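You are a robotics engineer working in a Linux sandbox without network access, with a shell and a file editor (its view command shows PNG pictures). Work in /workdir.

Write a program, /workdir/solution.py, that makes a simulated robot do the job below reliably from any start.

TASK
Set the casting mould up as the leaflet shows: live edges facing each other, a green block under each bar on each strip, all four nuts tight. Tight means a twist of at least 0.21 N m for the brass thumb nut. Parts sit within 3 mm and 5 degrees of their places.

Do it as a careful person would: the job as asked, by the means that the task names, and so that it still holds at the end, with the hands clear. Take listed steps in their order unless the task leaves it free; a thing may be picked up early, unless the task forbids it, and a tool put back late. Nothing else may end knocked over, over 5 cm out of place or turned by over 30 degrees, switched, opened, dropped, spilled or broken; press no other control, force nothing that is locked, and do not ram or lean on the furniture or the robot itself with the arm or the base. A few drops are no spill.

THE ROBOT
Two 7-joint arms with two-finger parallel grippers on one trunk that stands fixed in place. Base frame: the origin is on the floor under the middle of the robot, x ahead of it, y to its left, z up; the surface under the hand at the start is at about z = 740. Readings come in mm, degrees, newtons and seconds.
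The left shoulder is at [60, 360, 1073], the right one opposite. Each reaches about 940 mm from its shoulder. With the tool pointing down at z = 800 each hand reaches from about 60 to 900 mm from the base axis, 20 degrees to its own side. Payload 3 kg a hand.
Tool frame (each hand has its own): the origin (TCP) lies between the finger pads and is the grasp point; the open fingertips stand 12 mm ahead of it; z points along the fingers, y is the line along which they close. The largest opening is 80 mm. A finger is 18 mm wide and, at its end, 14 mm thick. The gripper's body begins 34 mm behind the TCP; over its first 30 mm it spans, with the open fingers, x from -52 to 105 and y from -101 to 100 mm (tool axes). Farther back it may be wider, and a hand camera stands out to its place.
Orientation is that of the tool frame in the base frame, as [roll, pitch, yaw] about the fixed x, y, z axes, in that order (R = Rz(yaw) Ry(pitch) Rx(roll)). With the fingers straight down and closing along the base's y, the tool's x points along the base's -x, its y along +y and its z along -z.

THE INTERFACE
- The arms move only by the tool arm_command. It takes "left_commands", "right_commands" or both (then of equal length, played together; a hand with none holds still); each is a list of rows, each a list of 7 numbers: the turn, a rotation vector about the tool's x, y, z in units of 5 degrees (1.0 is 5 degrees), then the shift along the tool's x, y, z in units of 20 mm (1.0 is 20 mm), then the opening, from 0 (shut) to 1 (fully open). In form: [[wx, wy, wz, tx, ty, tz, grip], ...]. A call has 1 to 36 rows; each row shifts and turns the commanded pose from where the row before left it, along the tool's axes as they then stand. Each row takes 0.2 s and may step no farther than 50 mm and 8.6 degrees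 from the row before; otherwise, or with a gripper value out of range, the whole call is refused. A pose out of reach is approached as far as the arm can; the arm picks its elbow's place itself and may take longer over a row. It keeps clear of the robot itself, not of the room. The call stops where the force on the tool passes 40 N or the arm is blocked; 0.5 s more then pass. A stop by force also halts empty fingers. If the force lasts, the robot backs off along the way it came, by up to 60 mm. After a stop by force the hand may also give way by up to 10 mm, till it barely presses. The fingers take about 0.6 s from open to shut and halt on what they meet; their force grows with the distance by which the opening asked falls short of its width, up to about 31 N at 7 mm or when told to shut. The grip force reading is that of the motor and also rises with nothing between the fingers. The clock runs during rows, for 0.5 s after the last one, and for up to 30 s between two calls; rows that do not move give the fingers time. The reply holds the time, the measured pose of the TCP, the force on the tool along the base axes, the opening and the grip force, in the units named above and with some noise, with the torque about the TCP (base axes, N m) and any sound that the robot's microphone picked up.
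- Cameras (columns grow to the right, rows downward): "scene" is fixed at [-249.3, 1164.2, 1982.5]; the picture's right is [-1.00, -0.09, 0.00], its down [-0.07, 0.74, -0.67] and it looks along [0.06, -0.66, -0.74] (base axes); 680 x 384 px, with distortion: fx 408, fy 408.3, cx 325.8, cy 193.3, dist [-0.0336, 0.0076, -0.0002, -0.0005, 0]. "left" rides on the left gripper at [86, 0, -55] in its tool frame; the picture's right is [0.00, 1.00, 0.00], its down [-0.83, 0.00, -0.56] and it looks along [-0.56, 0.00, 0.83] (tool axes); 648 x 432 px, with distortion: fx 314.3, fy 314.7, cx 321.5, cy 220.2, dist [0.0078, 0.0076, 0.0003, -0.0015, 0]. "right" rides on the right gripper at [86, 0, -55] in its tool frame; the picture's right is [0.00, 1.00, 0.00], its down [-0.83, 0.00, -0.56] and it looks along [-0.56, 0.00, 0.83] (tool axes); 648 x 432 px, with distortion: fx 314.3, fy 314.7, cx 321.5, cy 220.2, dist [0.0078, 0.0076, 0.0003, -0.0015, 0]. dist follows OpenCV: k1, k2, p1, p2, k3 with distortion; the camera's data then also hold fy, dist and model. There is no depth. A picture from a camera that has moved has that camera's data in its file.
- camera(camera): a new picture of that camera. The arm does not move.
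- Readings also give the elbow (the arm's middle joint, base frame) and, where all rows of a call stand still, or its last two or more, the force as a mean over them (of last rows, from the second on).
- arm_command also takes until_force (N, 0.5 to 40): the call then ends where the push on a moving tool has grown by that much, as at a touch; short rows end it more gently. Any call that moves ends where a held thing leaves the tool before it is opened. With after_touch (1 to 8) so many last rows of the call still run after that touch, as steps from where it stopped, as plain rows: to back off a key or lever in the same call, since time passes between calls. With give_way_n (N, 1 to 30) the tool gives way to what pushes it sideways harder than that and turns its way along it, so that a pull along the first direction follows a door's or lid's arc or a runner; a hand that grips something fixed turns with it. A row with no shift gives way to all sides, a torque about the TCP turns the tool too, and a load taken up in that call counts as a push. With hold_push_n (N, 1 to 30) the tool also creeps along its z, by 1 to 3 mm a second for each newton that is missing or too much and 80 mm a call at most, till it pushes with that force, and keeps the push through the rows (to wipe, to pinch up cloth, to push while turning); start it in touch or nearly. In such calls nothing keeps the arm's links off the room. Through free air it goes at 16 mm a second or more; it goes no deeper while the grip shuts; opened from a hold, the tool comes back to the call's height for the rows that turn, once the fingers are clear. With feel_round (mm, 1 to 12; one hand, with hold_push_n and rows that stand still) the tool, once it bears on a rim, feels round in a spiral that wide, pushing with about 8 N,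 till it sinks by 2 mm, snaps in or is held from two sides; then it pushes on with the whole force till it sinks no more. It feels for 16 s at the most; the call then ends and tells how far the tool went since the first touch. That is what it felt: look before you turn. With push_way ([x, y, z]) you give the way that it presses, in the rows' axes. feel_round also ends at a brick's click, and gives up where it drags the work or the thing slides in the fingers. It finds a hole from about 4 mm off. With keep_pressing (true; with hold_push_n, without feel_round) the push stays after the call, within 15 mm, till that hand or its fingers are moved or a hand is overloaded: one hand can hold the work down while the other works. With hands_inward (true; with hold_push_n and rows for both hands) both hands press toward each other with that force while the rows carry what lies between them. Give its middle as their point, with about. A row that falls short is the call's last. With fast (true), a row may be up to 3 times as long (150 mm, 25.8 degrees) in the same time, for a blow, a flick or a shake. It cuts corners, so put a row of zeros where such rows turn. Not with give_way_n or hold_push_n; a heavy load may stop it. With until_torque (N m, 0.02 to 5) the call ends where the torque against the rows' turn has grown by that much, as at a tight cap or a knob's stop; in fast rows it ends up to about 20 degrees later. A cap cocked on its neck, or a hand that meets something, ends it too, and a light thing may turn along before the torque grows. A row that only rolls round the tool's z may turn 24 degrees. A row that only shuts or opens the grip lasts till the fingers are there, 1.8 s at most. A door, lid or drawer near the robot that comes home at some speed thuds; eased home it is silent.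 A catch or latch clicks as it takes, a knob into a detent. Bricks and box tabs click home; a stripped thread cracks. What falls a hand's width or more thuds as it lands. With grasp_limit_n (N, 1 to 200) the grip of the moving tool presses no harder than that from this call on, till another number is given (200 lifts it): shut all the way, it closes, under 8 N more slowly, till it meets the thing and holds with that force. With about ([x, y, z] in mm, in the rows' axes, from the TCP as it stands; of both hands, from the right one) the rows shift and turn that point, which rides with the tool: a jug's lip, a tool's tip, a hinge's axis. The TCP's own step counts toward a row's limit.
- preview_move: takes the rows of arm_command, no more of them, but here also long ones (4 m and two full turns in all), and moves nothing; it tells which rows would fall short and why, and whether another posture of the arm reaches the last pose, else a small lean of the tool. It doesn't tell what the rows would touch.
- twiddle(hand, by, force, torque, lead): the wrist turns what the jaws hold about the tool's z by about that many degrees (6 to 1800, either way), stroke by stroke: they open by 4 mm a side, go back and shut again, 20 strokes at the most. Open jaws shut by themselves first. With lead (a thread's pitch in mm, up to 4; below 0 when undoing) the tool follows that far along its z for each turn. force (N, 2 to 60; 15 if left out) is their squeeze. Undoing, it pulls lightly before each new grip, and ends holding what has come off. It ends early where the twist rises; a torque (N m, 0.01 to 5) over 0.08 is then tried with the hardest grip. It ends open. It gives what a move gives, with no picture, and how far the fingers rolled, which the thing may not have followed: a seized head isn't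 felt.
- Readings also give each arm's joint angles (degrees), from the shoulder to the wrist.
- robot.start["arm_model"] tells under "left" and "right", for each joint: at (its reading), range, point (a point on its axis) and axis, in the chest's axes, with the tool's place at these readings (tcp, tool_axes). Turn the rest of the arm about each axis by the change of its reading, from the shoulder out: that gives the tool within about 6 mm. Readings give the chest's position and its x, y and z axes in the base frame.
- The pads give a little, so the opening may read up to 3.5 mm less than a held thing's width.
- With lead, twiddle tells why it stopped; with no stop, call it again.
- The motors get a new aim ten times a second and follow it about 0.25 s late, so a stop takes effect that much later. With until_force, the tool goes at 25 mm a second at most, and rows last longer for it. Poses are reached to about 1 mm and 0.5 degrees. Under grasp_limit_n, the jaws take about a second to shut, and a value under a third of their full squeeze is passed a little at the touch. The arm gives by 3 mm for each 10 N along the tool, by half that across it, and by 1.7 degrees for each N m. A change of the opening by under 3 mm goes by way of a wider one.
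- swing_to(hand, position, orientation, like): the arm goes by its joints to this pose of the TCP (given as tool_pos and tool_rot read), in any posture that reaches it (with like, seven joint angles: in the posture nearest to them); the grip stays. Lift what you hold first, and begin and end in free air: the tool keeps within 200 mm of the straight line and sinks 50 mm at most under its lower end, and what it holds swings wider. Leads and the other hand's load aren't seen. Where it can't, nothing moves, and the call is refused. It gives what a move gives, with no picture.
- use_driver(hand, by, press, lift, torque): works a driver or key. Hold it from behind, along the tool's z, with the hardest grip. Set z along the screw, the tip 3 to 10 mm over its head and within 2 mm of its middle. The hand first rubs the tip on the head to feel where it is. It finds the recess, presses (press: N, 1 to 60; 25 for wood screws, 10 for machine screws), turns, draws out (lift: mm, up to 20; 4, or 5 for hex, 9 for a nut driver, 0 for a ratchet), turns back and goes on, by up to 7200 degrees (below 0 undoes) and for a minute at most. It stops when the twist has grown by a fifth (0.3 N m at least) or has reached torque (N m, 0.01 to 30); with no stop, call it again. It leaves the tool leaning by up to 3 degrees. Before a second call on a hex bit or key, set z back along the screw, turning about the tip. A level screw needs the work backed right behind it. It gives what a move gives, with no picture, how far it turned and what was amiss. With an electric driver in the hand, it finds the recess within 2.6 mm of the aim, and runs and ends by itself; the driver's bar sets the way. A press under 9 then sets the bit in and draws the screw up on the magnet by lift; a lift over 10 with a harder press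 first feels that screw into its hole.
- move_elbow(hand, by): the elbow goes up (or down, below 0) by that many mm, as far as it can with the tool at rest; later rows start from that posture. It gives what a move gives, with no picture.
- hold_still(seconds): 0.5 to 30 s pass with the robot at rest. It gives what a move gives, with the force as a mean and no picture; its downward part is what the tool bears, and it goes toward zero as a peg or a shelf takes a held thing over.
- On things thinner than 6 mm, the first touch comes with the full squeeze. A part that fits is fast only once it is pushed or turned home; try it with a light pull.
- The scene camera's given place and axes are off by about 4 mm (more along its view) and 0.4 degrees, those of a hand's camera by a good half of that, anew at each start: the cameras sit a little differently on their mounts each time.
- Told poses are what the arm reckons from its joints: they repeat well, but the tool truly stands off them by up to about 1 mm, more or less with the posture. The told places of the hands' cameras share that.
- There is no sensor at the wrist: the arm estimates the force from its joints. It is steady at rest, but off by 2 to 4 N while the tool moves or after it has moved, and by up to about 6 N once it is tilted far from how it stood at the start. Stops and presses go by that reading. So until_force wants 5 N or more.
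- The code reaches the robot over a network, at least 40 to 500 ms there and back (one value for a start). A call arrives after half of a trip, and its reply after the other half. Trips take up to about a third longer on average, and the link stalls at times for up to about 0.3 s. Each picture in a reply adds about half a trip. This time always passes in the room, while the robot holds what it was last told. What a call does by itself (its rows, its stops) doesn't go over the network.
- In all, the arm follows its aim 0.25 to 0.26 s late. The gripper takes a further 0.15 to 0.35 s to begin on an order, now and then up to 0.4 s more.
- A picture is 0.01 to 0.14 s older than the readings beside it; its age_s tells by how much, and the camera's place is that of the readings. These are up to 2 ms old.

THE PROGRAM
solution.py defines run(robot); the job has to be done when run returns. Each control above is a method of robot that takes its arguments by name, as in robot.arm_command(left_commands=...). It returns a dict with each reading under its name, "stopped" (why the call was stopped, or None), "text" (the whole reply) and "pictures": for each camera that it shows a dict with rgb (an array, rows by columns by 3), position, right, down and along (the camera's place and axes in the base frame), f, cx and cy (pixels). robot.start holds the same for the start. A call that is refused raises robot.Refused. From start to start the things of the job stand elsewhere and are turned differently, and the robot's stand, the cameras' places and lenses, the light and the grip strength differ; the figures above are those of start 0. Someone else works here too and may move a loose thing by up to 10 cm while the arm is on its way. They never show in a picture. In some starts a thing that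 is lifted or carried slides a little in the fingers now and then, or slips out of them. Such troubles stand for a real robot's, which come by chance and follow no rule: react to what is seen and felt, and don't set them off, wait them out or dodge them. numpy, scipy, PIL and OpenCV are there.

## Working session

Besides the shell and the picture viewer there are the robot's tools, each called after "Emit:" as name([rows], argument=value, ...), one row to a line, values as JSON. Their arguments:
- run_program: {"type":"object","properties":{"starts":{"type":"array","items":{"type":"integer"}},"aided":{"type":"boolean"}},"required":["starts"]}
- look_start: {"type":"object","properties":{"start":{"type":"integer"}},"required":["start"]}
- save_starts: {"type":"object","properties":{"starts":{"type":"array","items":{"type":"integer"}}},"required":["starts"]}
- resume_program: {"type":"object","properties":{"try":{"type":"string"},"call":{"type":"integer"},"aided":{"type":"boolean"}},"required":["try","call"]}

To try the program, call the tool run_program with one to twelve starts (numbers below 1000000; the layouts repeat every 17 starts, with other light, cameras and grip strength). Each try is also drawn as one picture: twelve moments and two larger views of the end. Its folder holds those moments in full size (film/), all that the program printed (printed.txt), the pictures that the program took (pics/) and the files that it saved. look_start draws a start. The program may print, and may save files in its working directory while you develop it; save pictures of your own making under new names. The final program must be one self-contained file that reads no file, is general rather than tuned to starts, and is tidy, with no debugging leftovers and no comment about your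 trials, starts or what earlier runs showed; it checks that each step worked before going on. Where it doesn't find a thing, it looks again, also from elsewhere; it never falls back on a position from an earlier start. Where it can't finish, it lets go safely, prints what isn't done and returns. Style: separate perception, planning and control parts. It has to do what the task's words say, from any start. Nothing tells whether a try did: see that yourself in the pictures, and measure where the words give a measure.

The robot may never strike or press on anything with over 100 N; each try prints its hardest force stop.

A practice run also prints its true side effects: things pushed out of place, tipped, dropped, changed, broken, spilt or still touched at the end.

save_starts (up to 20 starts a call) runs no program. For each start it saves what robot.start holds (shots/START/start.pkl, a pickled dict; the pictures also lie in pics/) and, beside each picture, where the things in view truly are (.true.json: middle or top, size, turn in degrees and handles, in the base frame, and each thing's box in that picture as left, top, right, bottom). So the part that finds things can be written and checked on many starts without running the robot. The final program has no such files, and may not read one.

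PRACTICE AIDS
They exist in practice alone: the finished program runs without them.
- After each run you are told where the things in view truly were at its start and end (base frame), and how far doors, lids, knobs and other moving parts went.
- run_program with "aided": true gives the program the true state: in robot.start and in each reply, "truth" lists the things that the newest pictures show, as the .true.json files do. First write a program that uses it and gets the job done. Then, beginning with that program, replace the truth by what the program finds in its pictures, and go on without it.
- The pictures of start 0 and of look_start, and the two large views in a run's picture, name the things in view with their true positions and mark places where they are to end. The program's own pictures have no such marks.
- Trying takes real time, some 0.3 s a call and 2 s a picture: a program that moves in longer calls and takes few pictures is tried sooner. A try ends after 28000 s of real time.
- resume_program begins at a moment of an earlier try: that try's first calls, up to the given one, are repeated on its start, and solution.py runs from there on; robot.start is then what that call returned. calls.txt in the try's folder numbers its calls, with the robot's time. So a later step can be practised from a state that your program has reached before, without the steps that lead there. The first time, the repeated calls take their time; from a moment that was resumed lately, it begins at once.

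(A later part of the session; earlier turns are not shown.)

```bash
cd /workdir && for s in 3 5 8; do echo == $s; awk '/plan nut/{exit} {print}' runs/022_start$s/printed.txt | grep -v "confirm\|  close\| base \| sits .* True" | cut -c1-150 | sed 's/ stopped in row \([0-9]*\).*/ STOP\1/' | awk '{ if ($2=="plan") {if (last!=$3$4) print substr($0,1,120); last=$3$4} else {last=""; print} }' | grep -v "lower gap -\?0\.[0-9].*\] $" | grep -v " press " | cut -c1-130 ; grep -c " press " runs/022_start$s/printed.txt; done | head -190
```

```text
== 3
[37|36] cal right True [527.9  27.8 757.1] h-88.8 t0.1 [-1.6 -1.3 -0.6  0.1  0.2  0.3]
[48|52] cal left True [528.3  28.1 757.7] h-89.0 t0.1 [-0.  -0.1  0.1 -0.1 -0.4  0.3]
[48|52] missing {}
[48|52] plan red strip [ 540.7 -177.2  761. ] h-179.9 t0.0 left c11 hold[-8.   0.9  5. ] p0 tw[92.9  0.  -0. ] -> slot [
[62|92]  held red strip s0.72 n23 d(tool)[0.  1.3 0.7] rot[-0.3  1.  -0. ] in tool [8.1 2.2 5. ] ERR[-0.6  0.9  0.4] t0
[64|94]  held red strip s0.67 n24 d(tool)[-0.1  0.3  0.2] rot[-0.2 -0.3 -0.1] in tool [8.  2.5 5.2] ERR[0.  1.4 1.1] t1
[68|100] plan yellow strip [ 532.7 -263.7  761. ] h-2.8 t0.0 left c16 hold[-22.    2.3  14. ] p0 tw[96.2  0.   0. ] -> s
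[82|121]  held yellow strip s0.80 n51 d(tool)[1.1 0.4 0.5] rot[-0.   0.1 -0.6] in tool [-20.5  -2.   14.3] ERR[0.8 0.4 0.5] t0
[84|122]  held yellow strip s0.66 n52 d(tool)[ 0.5 -0.1  0. ] rot[0.  0.  0.1] in tool [-20.   -2.1  14.4] ERR[0.9 0.7 0.8] t0
[94|134]  sits red strip False [ -2.3 -29.6  11.3] h179.7 t0.8
a red strip doesn't sit right
[94|134] plan red strip [498.6  30.1 769.4] h90.7 t0.8 left c13 hold[22.   2.7 14. ] p0 tw[-9.1 -0.5  0.6] -> slot [498.
[108|150]  held red strip s0.82 n45 d(tool)[-0.4  1.8  0.5] rot[-0.5  0.2 -0.6] in tool [-22.5   4.4  14.7] ERR[0.3 1.1 0.9] t1
[110|152]  held red strip s0.83 n45 d(tool)[0.4 0.1 0.1] rot[-0.3 -0.3  0. ] in tool [-22.1   4.5  14.9] ERR[1.  0.9 1.8] t1
[120|163] plan long wall [500.4 245.6 770. ] h179.9 t0.0 left c6 hold[ 0.  0. 23.] p0 tw[59.5  0.  -0. ] -> slot [472.2 
[134|180]  held long wall s0.76 n26 d(tool)[0.  0.8 0.2] rot[0.9 0.4 0.1] in tool [ 0.4  0.7 23.6] ERR[-0.8  1.4  0.6] t1
[136|181]  held long wall s0.73 n24 d(tool)[-0.  -0.2  0.1] rot[-0.3  0.1  0. ] in tool [ 0.4  0.5 23.7] ERR[-1.   1.1  0.3] t1
[140|187]   lower gap 4.0 xy [0.2 0.4] F [1.1 0.2 1.7] T [1.3 1.2 1.6] STOP7
[147|197] plan long wall [500.6 305.8 770. ] h-0.0 t0.0 left c7 hold[ 0.  0. 23.] p0 tw[52.  0.  0.] -> slot [584.1  28.
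[161|215]  held long wall s0.74 n25 d(tool)[0.  0.6 0.4] rot[-1.1 -0.6 -0.1] in tool [ 0.5  0.7 23.5] ERR[-0.5  0.6  0.3] t1
[163|217]  held long wall s0.68 n23 d(tool)[-0.  -0.1  0.2] rot[-0.1 -0.2  0. ] in tool [ 0.5  0.6 23.7] ERR[-1.3  1.2  0.2] t0
[165|220]   lower gap 1.2 xy [-0.2 -0.4] F [0.7 0.2 0.2] T [1.  0.5 2.4] 
[167|223]   lower gap 3.4 xy [ 0.5 -0.1] F [1.6 0.2 0.4] T [0.5 2.4 0.9] STOP7
[181|240] plan short wall [356.7 107.4 761. ] h164.8 t0.0 left c5 hold[ 0.  0. 23.] p0 tw[70.2  0.  -0. ] -> slot [526.4
[195|258]  held short wall s0.86 n40 d(tool)[0.1 0.7 0.1] rot[-1.1  0.6 -0.3] in tool [ 0.5  0.8 23.1] ERR[-0.1  1.  -0.4] t1
[197|259]  held short wall s0.87 n40 d(tool)[-0.2  0.  -0. ] rot[-0.2  0.1 -0. ] in tool [ 0.3  0.8 23.1] ERR[-0.5  1.5  0.4] t1
[199|266]   lower gap 1.1 xy [1.  0.1] F [0.6 0.7 4.2] T [-0.5  3.   2.6] 
[201|268] plan short wall [317.7 382.3 762.6] h92.3 t1.7 right c10 hold[-15.   0.  23.] p0 tw[-23.2   0.7  -1.6] -> slot
[217|292]  held short wall s0.72 n28 d(tool)[ 0.  -0.6 -0. ] rot[-0.1  0.3 -0.2] in tool [-14.6  -0.7  23.7] ERR[-1.3 -0.4  0.4] t
[219|293]  held short wall s0.87 n35 d(tool)[-0.1 -0.5  0. ] rot[ 0.1  0.1 -0.6] in tool [-14.7  -1.2  23.7] ERR[-0.2 -0.8  0. ] t
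[221|299]   lower gap 16.6 xy [0.6 1. ] F [ 0.8 -0.8  1.9] T [ 2.6  0.3 -0.6] STOP19
[224|303]   lower gap 10.2 xy [-0.  -0.8] F [-0.5 -1.4  2.3] T [ 1.4  0.1 -1. ] STOP4
a short wall won't go into its place
[244|331]   lower gap 10.3 xy [0.2 1.1] F [ 0.1 -0.5  0. ] T [ 2.   0.3 -1.5] STOP5
[246|334] plan short wall [ 476.2 -194.8  770. ] h-0.1 t0.0 right c6 hold[ 0.  0. 23.] p0 tw[-66.8  -0.   -0. ] -> slot 
[260|348]  held short wall s0.75 n35 d(tool)[-0.2 -0.1 -0.1] rot[ 0.6  0.4 -0.1] in tool [ 0.3 -0.  22.7] ERR[-0.7  0.   0. ] t1
[262|350]  held short wall s0.83 n39 d(tool)[-0.1 -0.3  0.1] rot[ 0.4  0.1 -0.7] in tool [ 0.2 -0.4 22.8] ERR[-0.4 -0.8  0.2] t1
[264|356]   lower gap 1.6 xy [ 1.3 -0.7] F [0.1 0.1 2.6] T [ 0.8  1.5 -0.5] 
[272|365] plan block [ 355.7 -241.3  760.2] h0.0 t1.1 right c4 hold[ 0.  0. 10.] p0 tw[ 0.6  0.  -0. ] -> slot [495.5 -2
[286|384]  held block s0.86 n28 d(tool)[ 0.1 -0.3  0.5] rot[-0.3  0.4  0. ] in tool [-0.4 -0.2 10.7] ERR[-0.  -0.1  0.4] t0
[288|385]  held block s0.91 n24 d(tool)[-0.1  0.1  0.3] rot[-0.3  0.5  0. ] in tool [-0.5 -0.1 10.9] ERR[-1.  -0.6  0.1] t0
[290|389]   lower gap 1.3 xy [0.9 0.3] F [-0.2  0.1  2. ] T [-0.1 -0.1 -1.1] 
[292|391] plan block [341.7  35.6 751.3] h45.0 t1.6 left c5 hold[ 0.  0. 10.] p0 tw[4. 0. 0.] -> slot [493.5  81.8 792.5
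a block is not where it was
[311|418] missing {}
[311|418] plan block [334.1 -13.6 751.1] h45.0 t0.4 left c5 hold[ 0.  0. 10.] p0 tw[ 8.7 -0.  -0. ] -> slot [493.5  82.2
[317|429] plan block [334.2 -13.4 751.4] h45.0 t1.8 left c5 hold[ 0.  0. 10.] p0 tw[ 8.7 -0.  -0. ] -> slot [493.5  82.2
[325|441]  held block s0.82 n25 d(tool)[-0.3  0.4 -0.1] rot[ 0.5 -0.  -0. ] in tool [-0.5  0.4 10.6] ERR[ 0.5  0.6 -0.3] t0
[327|442]  held block s0.65 n19 d(tool)[-0.2  0.3 -0.1] rot[ 0.4 -0.2  0. ] in tool [-0.7  0.7 10.4] ERR[ 0.4  0.6 -0.6] t1
[329|446]   lower gap 1.6 xy [ 0.5 -0.1] F [ 0.7 -0.8  1.5] T [ 2.3  2.3 -0.5] STOP9
[331|448] plan block [ 396.4 -117.8  751.3] h45.0 t1.4 right c6 hold[ 0.  0. 10.] p0 tw[-13.2   0.   -0. ] -> slot [562.
[347|471]  held block s0.93 n29 d(tool)[ 0.1 -0.2  0.4] rot[-0.6  0.4 -0. ] in tool [-0.1 -0.2 10.2] ERR[-0.2 -0.6 -0.3] t1
[349|472]  held block s0.93 n31 d(tool)[0.  0.2 0.3] rot[-0.1  0.6 -0. ] in tool [-0.1  0.  10.5] ERR[-0.5  0.  -0.1] t1
[351|476]   lower gap 0.7 xy [ 0.9 -0.1] F [-0.1 -0.7  0.4] T [ 2.1 -0.1 -0.2] STOP9
[353|478] plan block [407.3 -33.8 751.3] h-0.0 t1.7 left c6 hold[ 0.  0. 10.] p0 tw[-86.4   0.    0. ] -> slot [560.6  8
[361|493] plan block [408.1 -34.5 751.3] h0.0 t1.6 left c6 hold[ 0.  0. 10.] p0 tw[-86.4   0.    0. ] -> slot [560.6  83
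[369|508]  held block s0.78 n26 d(tool)[-0.4  0.8  0.2] rot[-0.2  2.4 -0. ] in tool [ 0.1  0.8 10.7] ERR[ 0.5  1.1 -0.9] t0
[371|509]  held block s0.90 n30 d(tool)[-0.5  0.7  0.2] rot[ 0.1  0.1 -0. ] in tool [-0.3  1.5 10.9] ERR[ 0.8  1.5 -0.9] t2
[373|513]   lower gap 2.2 xy [-0.4 -0.2] F [ 1.  -0.8  2.4] T [1.8 1.9 0. ] STOP9
[381|521] plan bar [ 540.8 -316.1  755. ] h-0.0 t0.0 right c7 hold[-10.    0.    7.7] p0 tw[-50.3   0.    0. ] -> slot [
[397|545]  held bar s0.92 n44 d(tool)[ 0.2 -0.5  0.4] rot[ 0.1 -0.4 -0. ] in tool [-10.6  -0.5   8.1] ERR[-0.8  0.   0.5] t1
[399|551]   lower gap 4.5 xy [0.4 0.4] F [ 0.5 -0.7  0.3] T [ 1.6 -1.6 -1.6] STOP20
[405|560] plan bar [ 541.  -374.7  755.9] h-0.1 t3.6 right c13 hold[-10.    0.    7.7] p0 tw[-43.4  -3.6   0.1] -> slot 
[419|580]  held bar s0.80 n35 d(tool)[-0.  -0.7  0.6] rot[-0.  -1.  -0.4] in tool [-10.2  -0.7   8. ] ERR[-0.4 -0.3 -3. ] t1
[421|586]   lower gap 5.6 xy [0.3 0.1] F [1.4 1.5 0.3] T [ 0.3  1.3 -2.5] STOP20
a bar won't go into its place
[441|620]   lower gap 4.8 xy [ 0.1 -0.4] F [-0.4  0.1  0.8] T [ 2.6 -2.2 -1.6] STOP8
[443|622] plan bar [ 528.1 -260.4  755. ] h45.3 t0.0 right c7 hold[-10.    0.    7.7] p0 tw[-11.1   0.    0. ] -> slot [
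[457|640]  held bar s0.88 n40 d(tool)[-0.2 -0.7  0.5] rot[-0.2 -0.4 -0.6] in tool [-9.1 -0.7  8.3] ERR[ 0.1 -0.4 -3.7] t2
[459|645]   lower gap 12.0 xy [0.6 0.2] F [-0.7 -0.5  3. ] T [ 1.9  0.9 -0.1] STOP17
[462|649]   lower gap 6.3 xy [-1.   1.1] F [-0.5  1.9  1. ] T [ 2.5 -1.6 -2.5] STOP5
a bar won't go into its place
[482|683]   lower gap 5.8 xy [ 1.1 -0.5] F [ 0.4 -0.1  2. ] T [-0.6  1.3 -0.6] STOP7
[484|686] plan bar [ 529.1 -260.6  755. ] h45.1 t0.0 right c7 hold[-10.    0.    7.7] p0 tw[-11.2   0.   -0. ] -> slot [
[498|704]  held bar s0.92 n43 d(tool)[-0.  -0.1  0.6] rot[-0.2 -0.3 -0.1] in tool [-9.9 -0.1  8.1] ERR[-0.3  0.1  0.3] t0
[500|709]   lower gap 1.1 xy [0.1 0.3] F [-0.2  0.9 -0.7] T [ 1.5 -0.6 -0.6] 
64
== 5
[37|47] cal right True [573.5 129.9 757. ] h-72.5 t0.1 [ 1.7  0.5  0.2 -0.2  0.4  0. ]
[48|66] cal left True [574.  130.1 757.5] h-72.8 t0.1 [-0.6  3.6  3.1 -0.1 -0.1  0.2]
[48|66] missing {}
[48|66] plan red strip [590.1 -78.6 761. ] h-180.0 t0.0 left c13 hold[8.  2.4 5. ] p0 tw[85.2  0.   0. ] -> slot [545.1 
[62|110]  held red strip s0.63 n21 d(tool)[-0.1  1.4  1.7] rot[-0.1  0.3 -0.6] in tool [7.8 2.3 6.9] ERR[-0.8  1.1  1.9] t0
[64|112]  held red strip s0.64 n21 d(tool)[-0.   0.4  0. ] rot[-0.1  0.   0.1] in tool [7.8 2.7 6.9] ERR[-1.   1.5  2. ] t0
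[68|120] plan yellow strip [ 590.4 -148.3  761. ] h180.0 t0.0 left c14 hold[-22.    2.3  14. ] p0 tw[-92.3   0.    0. ] 
[82|146]  held yellow strip s0.84 n52 d(tool)[-1.   0.7  0.4] rot[-0.1  0.  -0.9] in tool [-23.1  -1.6  14.4] ERR[0.  0.3 0.5] t0
[84|148]  held yellow strip s0.82 n55 d(tool)[-0.2  0.4  0.1] rot[ 0.1 -0.1  0.1] in tool [-23.3  -1.3  14.6] ERR[0.4 1.4 0.5] t0
[94|162] plan long wall [550.1 345.4 770. ] h-180.0 t0.0 left c6 hold[ 0.  0. 23.] p0 tw[46.7  0.  -0. ] -> slot [520.6 
[108|185]  held long wall s0.76 n26 d(tool)[-0.   0.9  0.3] rot[ 1.   0.4 -0.2] in tool [-0.2  0.8 23.4] ERR[-1.2  1.2  0.6] t0
[110|187]  held long wall s0.76 n26 d(tool)[-0.   0.2  0.3] rot[0.3 0.2 0.1] in tool [-0.2  1.  23.7] ERR[-0.4  0.7  0.1] t1
[114|195]   lower gap 4.2 xy [-0.2 -0.7] F [-1.  -1.2  0.6] T [-2.7 -0.5 -1.6] STOP7
[121|206] plan long wall [550.8 405.4 770. ] h0.2 t0.0 left c7 hold[ 0.  0. 23.] p0 tw[39.9 -0.  -0. ] -> slot [627.9 14
[135|228]  held long wall s0.67 n22 d(tool)[0.  0.7 0.3] rot[-1.4 -0.6 -0.3] in tool [ 0.3  0.7 22. ] ERR[-1.7  0.5  0.2] t1
[137|230]  held long wall s0.71 n25 d(tool)[ 0.  -0.1  0.4] rot[-0.5 -0.5  0. ] in tool [ 0.3  0.6 22.4] ERR[-1.4  0.8  0.3] t1
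[141|237]   lower gap 6.8 xy [0.5 0.3] F [ 0.1 -0.9 -1.2] T [ 0.4  0.2 -1.2] STOP7
[152|256]   lower gap 1.1 xy [ 0.7 -2.3] F [ 1.7 -6.4  3.7] T [-1.5 -0.5 -2.8] 
[160|266] plan short wall [612.3 623.3 761. ] h17.7 t0.0 left c7 hold[ 0.  0. 23.] p0 tw[37.2 -0.  -0. ] -> slot [542.8 
[169|282]   lower gap 1.3 xy [-0.4  0.2] F [ 0.7 -0.7 -0.2] T [ 0.5  1.6 -0.1] 
[174|289]  held short wall s0.90 n43 d(tool)[0.3 0.4 0.3] rot[-0.6  0.9 -0.1] in tool [-0.2  0.3 24.6] ERR[-0.6  0.3  0. ] t1
[176|291]  held short wall s0.93 n43 d(tool)[-0.2 -0.2 -0.1] rot[-0.   0.1  0.1] in tool [-0.4  0.  24.5] ERR[-0.5  1.   0.8] t1
[178|299]   lower gap 1.8 xy [0.8 0.5] F [-1.6 -0.9  0.5] T [-0.5  0.6 -0.8] STOP25
[180|302] plan short wall [737.  501.4 766.4] h9.3 t5.9 left c9 hold[ 0.  0. 23.] p0 tw[42.5  1.7  5.7] -> slot [605.3  
[194|325]  held short wall s0.91 n43 d(tool)[0.6 0.8 0.4] rot[ 0.3  0.9 -0.4] in tool [ 1.1  0.8 23.9] ERR[0.2 0.8 0.6] t1
[196|327]  held short wall s0.90 n45 d(tool)[-0.   0.3 -0.1] rot[ 0.1  0.3 -0. ] in tool [ 1.1  1.  23.8] ERR[1.  0.4 0.2] t0
[198|335]   lower gap 1.7 xy [1.1 0.6] F [-0.8 -0.1  1.3] T [-0.9 -0.9  0.7] STOP24
[206|346] plan block [ 346.9 -251.4  751.2] h45.0 t1.2 right c5 hold[ 0.  0. 10.] p0 tw[ 1.8  0.  -0. ] -> slot [558.3  
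[222|373]  held block s0.81 n25 d(tool)[-0.  -0.6  0.2] rot[-0.   0.5 -0. ] in tool [-0.6 -0.6 10.3] ERR[-0.  -0.2  0.1] t0
[224|375]  held block s0.71 n19 d(tool)[ 0.  -0.1  0.4] rot[ 0.1  0.4 -0. ] in tool [-0.6 -0.7 10.7] ERR[ 0.5 -1.1  0.3] t0
[226|379]   lower gap 1.5 xy [0.1 0.9] F [ 0.4 -0.2  2.3] T [0.1 0.7 1. ] 
[228|382] plan block [ 361.5 -154.   751.2] h45.0 t0.8 right c5 hold[ 0.  0. 10.] p0 tw[10.7  0.   0. ] -> slot [622.   
[242|404]  held block s0.86 n28 d(tool)[-0.1 -0.4  0.2] rot[ 0.   0.5 -0. ] in tool [-0.4 -0.4 10.7] ERR[-0.1 -0.8 -0. ] t0
[244|406]  held block s0.93 n31 d(tool)[-0.2  0.1  0.3] rot[-0.   0.3 -0. ] in tool [-0.6 -0.2 11. ] ERR[-0.3 -0.4  0.4] t0
[246|410]   lower gap 1.3 xy [0.4 0.3] F [-0.5 -0.2  3.5] T [-1.   1.4  1.1] 
[248|413] plan block [ 433.2 -186.3  760.1] h45.0 t0.4 right c6 hold[ 0.  0. 10.] p0 tw[-2.5  0.   0. ] -> slot [524.6 1
[262|434]  held block s0.69 n23 d(tool)[ 0.  -0.4  0.7] rot[-0.1  0.1 -0. ] in tool [ 0.3 -0.4 10.6] ERR[-0.1 -0.4  0.1] t0
[264|436]  held block s0.68 n18 d(tool)[-0.1 -0.1 -0.1] rot[0.1 0.1 0. ] in tool [ 0.1 -0.5 10.5] ERR[-0.5 -0.5  0.9] t0
[266|441]   lower gap 1.6 xy [-1.   0.4] F [-1.5  0.7  3.8] T [-0.7 -1.   1.1] 
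[268|444] plan block [ 432.1 -108.3  760.3] h45.0 t1.5 left c6 hold[ 0.  0. 10.] p0 tw[6.5 0.  0. ] -> slot [589.  192.7
[279|465]   lower gap -1.1 xy [-0.6  0.1] F [ 0.2 -1.3  0.7] T [ 1.3  0.  -0.2] 
[284|473]  held block s0.87 n26 d(tool)[0.  0.5 0.3] rot[ 0.   0.5 -0. ] in tool [-0.2  0.5  9.3] ERR[-0.   1.1 -0.7] t0
[286|475]  held block s0.88 n27 d(tool)[-0.2  0.   0.1] rot[-0.4  0.4  0. ] in tool [-0.4  0.5  9.4] ERR[-0.2  0.8 -0.7] t0
[288|480]   lower gap 1.9 xy [-0.2 -0. ] F [-0.6  0.9  4.1] T [-1.6  0.7  0.9] 
[296|491] plan bar [ 590.3 -275.1  755. ] h-0.1 t0.0 right c8 hold[-10.    0.    7.7] p0 tw[-54.3  -0.   -0. ] -> slot [
[312|521]  held bar s0.85 n44 d(tool)[ 0.1 -0.3  0.4] rot[ 0.2 -0.4  0. ] in tool [-10.   -0.4   8.5] ERR[-0.1  0.1  0.7] t0
[314|527]   lower gap 3.2 xy [-0.5  0.4] F [ 0.2 -1.   5.1] T [ 0.8 -2.9  1.4] 
[322|541] plan bar [ 590.2 -217.2  755. ] h-0.1 t0.0 right c8 hold[-10.    0.    7.7] p0 tw[-60.4  -0.   -0. ] -> slot [
[336|562]  held bar s0.92 n46 d(tool)[-0.5  0.3  0. ] rot[-0.1 -0.4  0.2] in tool [-10.9   0.3   7.5] ERR[-1.5 -0.5  0.6] t0
[338|568]   lower gap 9.6 xy [-0.4  0.8] F [ 2.5  0.8 -1.3] T [-0.2  1.8  0.8] STOP19
[340|571]   lower gap 1.9 xy [ 0.2 -0.8] F [ 1.9 -1.4  3.1] T [ 1.5 -1.9  1.4] 
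22
== 8
[37|49] cal right True [518.5  34.3 757.4] h-85.3 t0.0 [ 1.4  0.7  3.5 -0.1 -0.1 -0.1]
[48|68] cal left True [519.3  34.5 757.6] h-85.6 t0.0 [ 1.6 -0.4  0.1  0.1 -0.2 -0. ]
[48|68] missing {}
[48|68] plan red strip [ 589.1 -177.5  761. ] h-179.9 t0.0 left c13 hold[8.  2.4 5. ] p0 tw[91.1  0.  -0. ] -> slot [489
[62|113]  held red strip s0.82 n23 d(tool)[-0.   0.6  0.6] rot[-0.5  0.8 -0.5] in tool [-7.2  3.   6.2] ERR[0.  0.5 0.8] t0
[64|115]  held red strip s0.87 n24 d(tool)[-0.1  0.3  0. ] rot[-0.1 -0.1  0.1] in tool [-7.3  3.3  6.2] ERR[-0.3  1.   1.3] t1
[68|123] plan yellow strip [ 589.2 -247.6  761. ] h-179.9 t0.0 right c18 hold[-8.   3.2  5. ] p0 tw[-56.4  -0.   -0. ] -
[84|154]  held yellow strip s0.85 n22 d(tool)[-0.   0.7 -0. ] rot[-0.  -0.1  0.4] in tool [7.9 3.9 5.3] ERR[-0.2  1.1  0.6] t0
[86|156]  held yellow strip s0.81 n21 d(tool)[0.  0.2 0.2] rot[-0.1  0.3 -0.5] in tool [7.9 4.1 5.5] ERR[0.1 0.9 0.6] t0
[88|160]   lower gap 1.5 xy [ 0.6 -0.3] F [ 0.7 -0.4  2.1] T [0.1 1.7 0. ] 
[96|170] plan long wall [549.2 246.  770. ] h179.9 t0.0 left c6 hold[ 0.  0. 23.] p0 tw[58.  0. -0.] -> slot [462.7  29.
[112|197]  held long wall s0.76 n25 d(tool)[0.  0.7 0.2] rot[ 0.7  0.3 -0.1] in tool [ 0.5  0.6 23.1] ERR[-0.   1.   1.3] t1
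[114|199]  held long wall s0.75 n24 d(tool)[-0.  -0.   0.2] rot[-0.   0.1 -0.1] in tool [ 0.5  0.6 23.3] ERR[0.2 0.6 0.5] t0
[118|207]   lower gap 4.3 xy [ 0.4 -0.1] F [-0.1 -0.4  0.1] T [-0.7  0.3  1.3] STOP7
[125|219] plan long wall [550.7 305.8 770. ] h0.0 t0.0 left c7 hold[ 0.  0. 23.] p0 tw[51.3  0.  -0. ] -> slot [575.5  3
[139|240]  held long wall s0.75 n24 d(tool)[0.  0.8 0.3] rot[-0.9 -0.3 -0.4] in tool [ 0.1  0.9 23.3] ERR[-0.9  0.4  0.7] t1
[141|243]  held long wall s0.75 n24 d(tool)[-0.  -0.2  0.1] rot[0.2 0.1 0.1] in tool [ 0.1  0.7 23.4] ERR[-0.4  1.1  1.4] t0
[145|251]   lower gap 4.0 xy [0.4 0.6] F [-1.1  0.2  0.9] T [-1.7  0.6  0.7] STOP7
[158|270] plan short wall [625.2 366.7 770. ] h178.9 t0.0 left c6 hold[ 0.  0. 23.] p0 tw[43.2 -0.  -0. ] -> slot [511.3
[172|291]  held short wall s0.84 n39 d(tool)[0.1 1.  0.1] rot[ 0.9  0.6 -0.4] in tool [ 0.1  1.1 22.3] ERR[-0.   1.3 -0.2] t1
[174|293]  held short wall s0.89 n41 d(tool)[-0.2 -0.1  0.1] rot[0.2 0.3 0.1] in tool [-0.1  1.  22.4] ERR[0.1 0.8 0.5] t1
[176|301]   lower gap 1.5 xy [ 0.5 -0.9] F [-0.4  3.   2.1] T [-1.3 -0.1  3.5] 
[178|304] plan short wall [597.4 450.1 770. ] h51.2 t0.0 left c7 hold[ 0.  0. 23.] p0 tw[86.7  0.  -0. ] -> slot [527.  
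[192|329]  held short wall s0.75 n35 d(tool)[0.4 0.2 0.2] rot[ 1.1 -0.1 -0.3] in tool [-0.5  0.2 22.9] ERR[-0.9 -0.5 -0.1] t2
[194|332]  held short wall s0.87 n39 d(tool)[0.3 0.2 0.1] rot[-0.   0.3 -0.1] in tool [-0.1  0.4 23. ] ERR[-0.1 -0.6  0.7] t1
[196|339]   lower gap 1.0 xy [-0.4  0.4] F [-2.1  0.1 -0.9] T [-1.5 -1.5  0.8] 
[204|350] plan block [ 383.  -353.8  751.7] h45.0 t3.3 right c5 hold[ 0.  0. 10.] p0 tw[-46.1  -0.   -0. ] -> slot [490.
[220|380]  held block s0.80 n25 d(tool)[-0.1  0.5  0.3] rot[ 0.   0.4 -0. ] in tool [ 0.3  0.5 10.6] ERR[0.3 0.2 0.5] t0
[222|382]  held block s0.78 n22 d(tool)[0.  0.4 0.3] rot[ 0.5 -0.3 -0. ] in tool [ 0.3  0.9 10.9] ERR[0.5 0.3 0.4] t1
[224|387]   lower gap 0.8 xy [-0.1  0.3] F [1.3 0.2 0.7] T [0.3 1.1 2.6] STOP9
[226|390] plan block [376.1 -71.1 751.2] h45.0 t0.8 right c5 hold[ 0.  0. 10.] p0 tw[ 2.6  0.  -0. ] -> slot [556.9 -17.
[232|399] plan block [376.6 -71.1 751.4] h45.0 t1.9 right c5 hold[ 0.  0. 10.] p0 tw[ 2.6  0.  -0. ] -> slot [556.9 -17.
[240|413]  held block s0.87 n25 d(tool)[0.  0.2 0.4] rot[-0.1  0.4  0. ] in tool [-0.4  0.2  9.8] ERR[0.2 0.6 0.2] t0
[242|415]  held block s0.84 n27 d(tool)[0.2 0.4 0.6] rot[-0.3  0.4 -0. ] in tool [-0.1  0.6 10.4] ERR[0.4 0.9 0.7] t0
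[246|423] plan block [ 344.8 -308.3  751.2] h45.0 t1.0 right c6 hold[ 0.  0. 10.] p0 tw[-10.3   0.    0. ] -> slot [480.
[254|436] SHORT ['arm can: row 1 (row 1: joint 4 at its end (1 is at the shoulder); short by 15.0 mm and 0.0 degrees)'] [87.7, -2.
the right arm fell short
[256|439] plan block [ 345.4 -307.3  751.4] h45.0 t1.9 right c6 hold[ 0.  0. 10.] p0 tw[-10.5   0.    0. ] -> slot [480.
[258|445] SWING right [0.5, -32.6, 7.6, 151.8, 4.4, 60.7, 4.7]
[264|452] plan block [ 345.3 -307.5  751.4] h45.0 t1.8 right c6 hold[ 0.  0. 10.] p0 tw[-10.4   0.    0. ] -> slot [480.
[272|467]  held block s0.81 n25 d(tool)[-0.   0.2  0.1] rot[-0.1  0.4  0. ] in tool [ 0.7  0.1 10.4] ERR[-0.1  0.1 -0.2] t0
[274|470]  held block s0.77 n20 d(tool)[-0.2  0.1  1.1] rot[-0.1 -2.3  0. ] in tool [ 0.5  0.2 11.5] ERR[-0.6  0.5  1. ] t0
[278|477] plan block [ 380.1 -215.   752.3] h87.8 t91.4 right c53 hold[-7.1  0.   7.1] p45 tw[-71.1  20.4  41.7] -> STAG
[291|511] SWING right [-0.9, -29.5, 21.4, 147.9, 11.9, 60.3, 12.0]
[294|519]   lower gap 2.2 xy [ 0.3 -0.4] F [-1.4 -1.6  4.2] T [-0.2  1.5  1.8] 
[296|522] plan block [676.3 -68.4 751. ] h134.9 t0.0 left c7 hold[ 0.  0. 10.] p0 tw[12.2 -0.  -0. ] -> slot [547.7  91.
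[304|538] plan block [685.8 -73.9 751.5] h-0.0 t2.2 left c8 hold[ 0.  0. 10.] p0 tw[-77.8  -0.    0. ] -> slot [547.7  9
[314|559]  held block s0.93 n31 d(tool)[-3.2  0.8  2.6] rot[-0.1  3.7 -0. ] in tool [-2.2  0.8 13.2] ERR[-1.9  0.7  1.8] t180
[316|561]  held block s0.83 n28 d(tool)[ 0.2 -0.3 -0.1] rot[-0.3 -0.1 -0. ] in tool [-2.   0.5 13.1] ERR[-2.3  0.9  2. ] t176
[326|577] plan bar [ 589.1 -316.2  755. ] h0.0 t0.0 right c7 hold[-10.    0.    7.7] p0 tw[-49.8   0.    0. ] -> slot [5
[342|606]  held bar s0.89 n41 d(tool)[-0.4  0.4  0.3] rot[-0.1 -0.8 -0.2] in tool [-10.9   0.4   8.1] ERR[0.5 0.3 0.3] t0
[344|612]   lower gap 8.9 xy [0.4 0.5] F [-0.4 -0.1  1.6] T [-0.7  1.9  2.1] STOP18
[346|615]   lower gap 4.2 xy [-0.4 -1. ] F [0.1 0.  1.4] T [ 0.8 -0.2  0.6] STOP4
[359|638] plan bar [ 533.1 -363.8  755. ] h175.2 t0.0 right c7 hold[-10.    0.    7.7] p0 tw[-49.5  -0.   -0. ] -> slot 
[373|660]  held bar s0.92 n44 d(tool)[-0.  -0.1  0.4] rot[ 0.1 -0.2 -0.1] in tool [-9.8 -0.2  7.4] ERR[0.5 0.4 0.2] t0
[375|667]   lower gap 4.1 xy [-0.4  0.3] F [ 0.7 -0.6 -0.7] T [1.  0.9 0.1] STOP20
26
```

```bash
cd /workdir && wc -l src/*.py && ls
```

```text
   17 src/00_head.py
  274 src/10_geometry.py
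  331 src/20_vision.py
  215 src/30_search.py
  113 src/35_bench.py
  455 src/40_planning.py
  152 src/50_arm.py
  377 src/60_skills.py
  127 src/70_job.py
 2061 total
__pycache__
dev
pics
runs
shots
solution.py
src
start0
```

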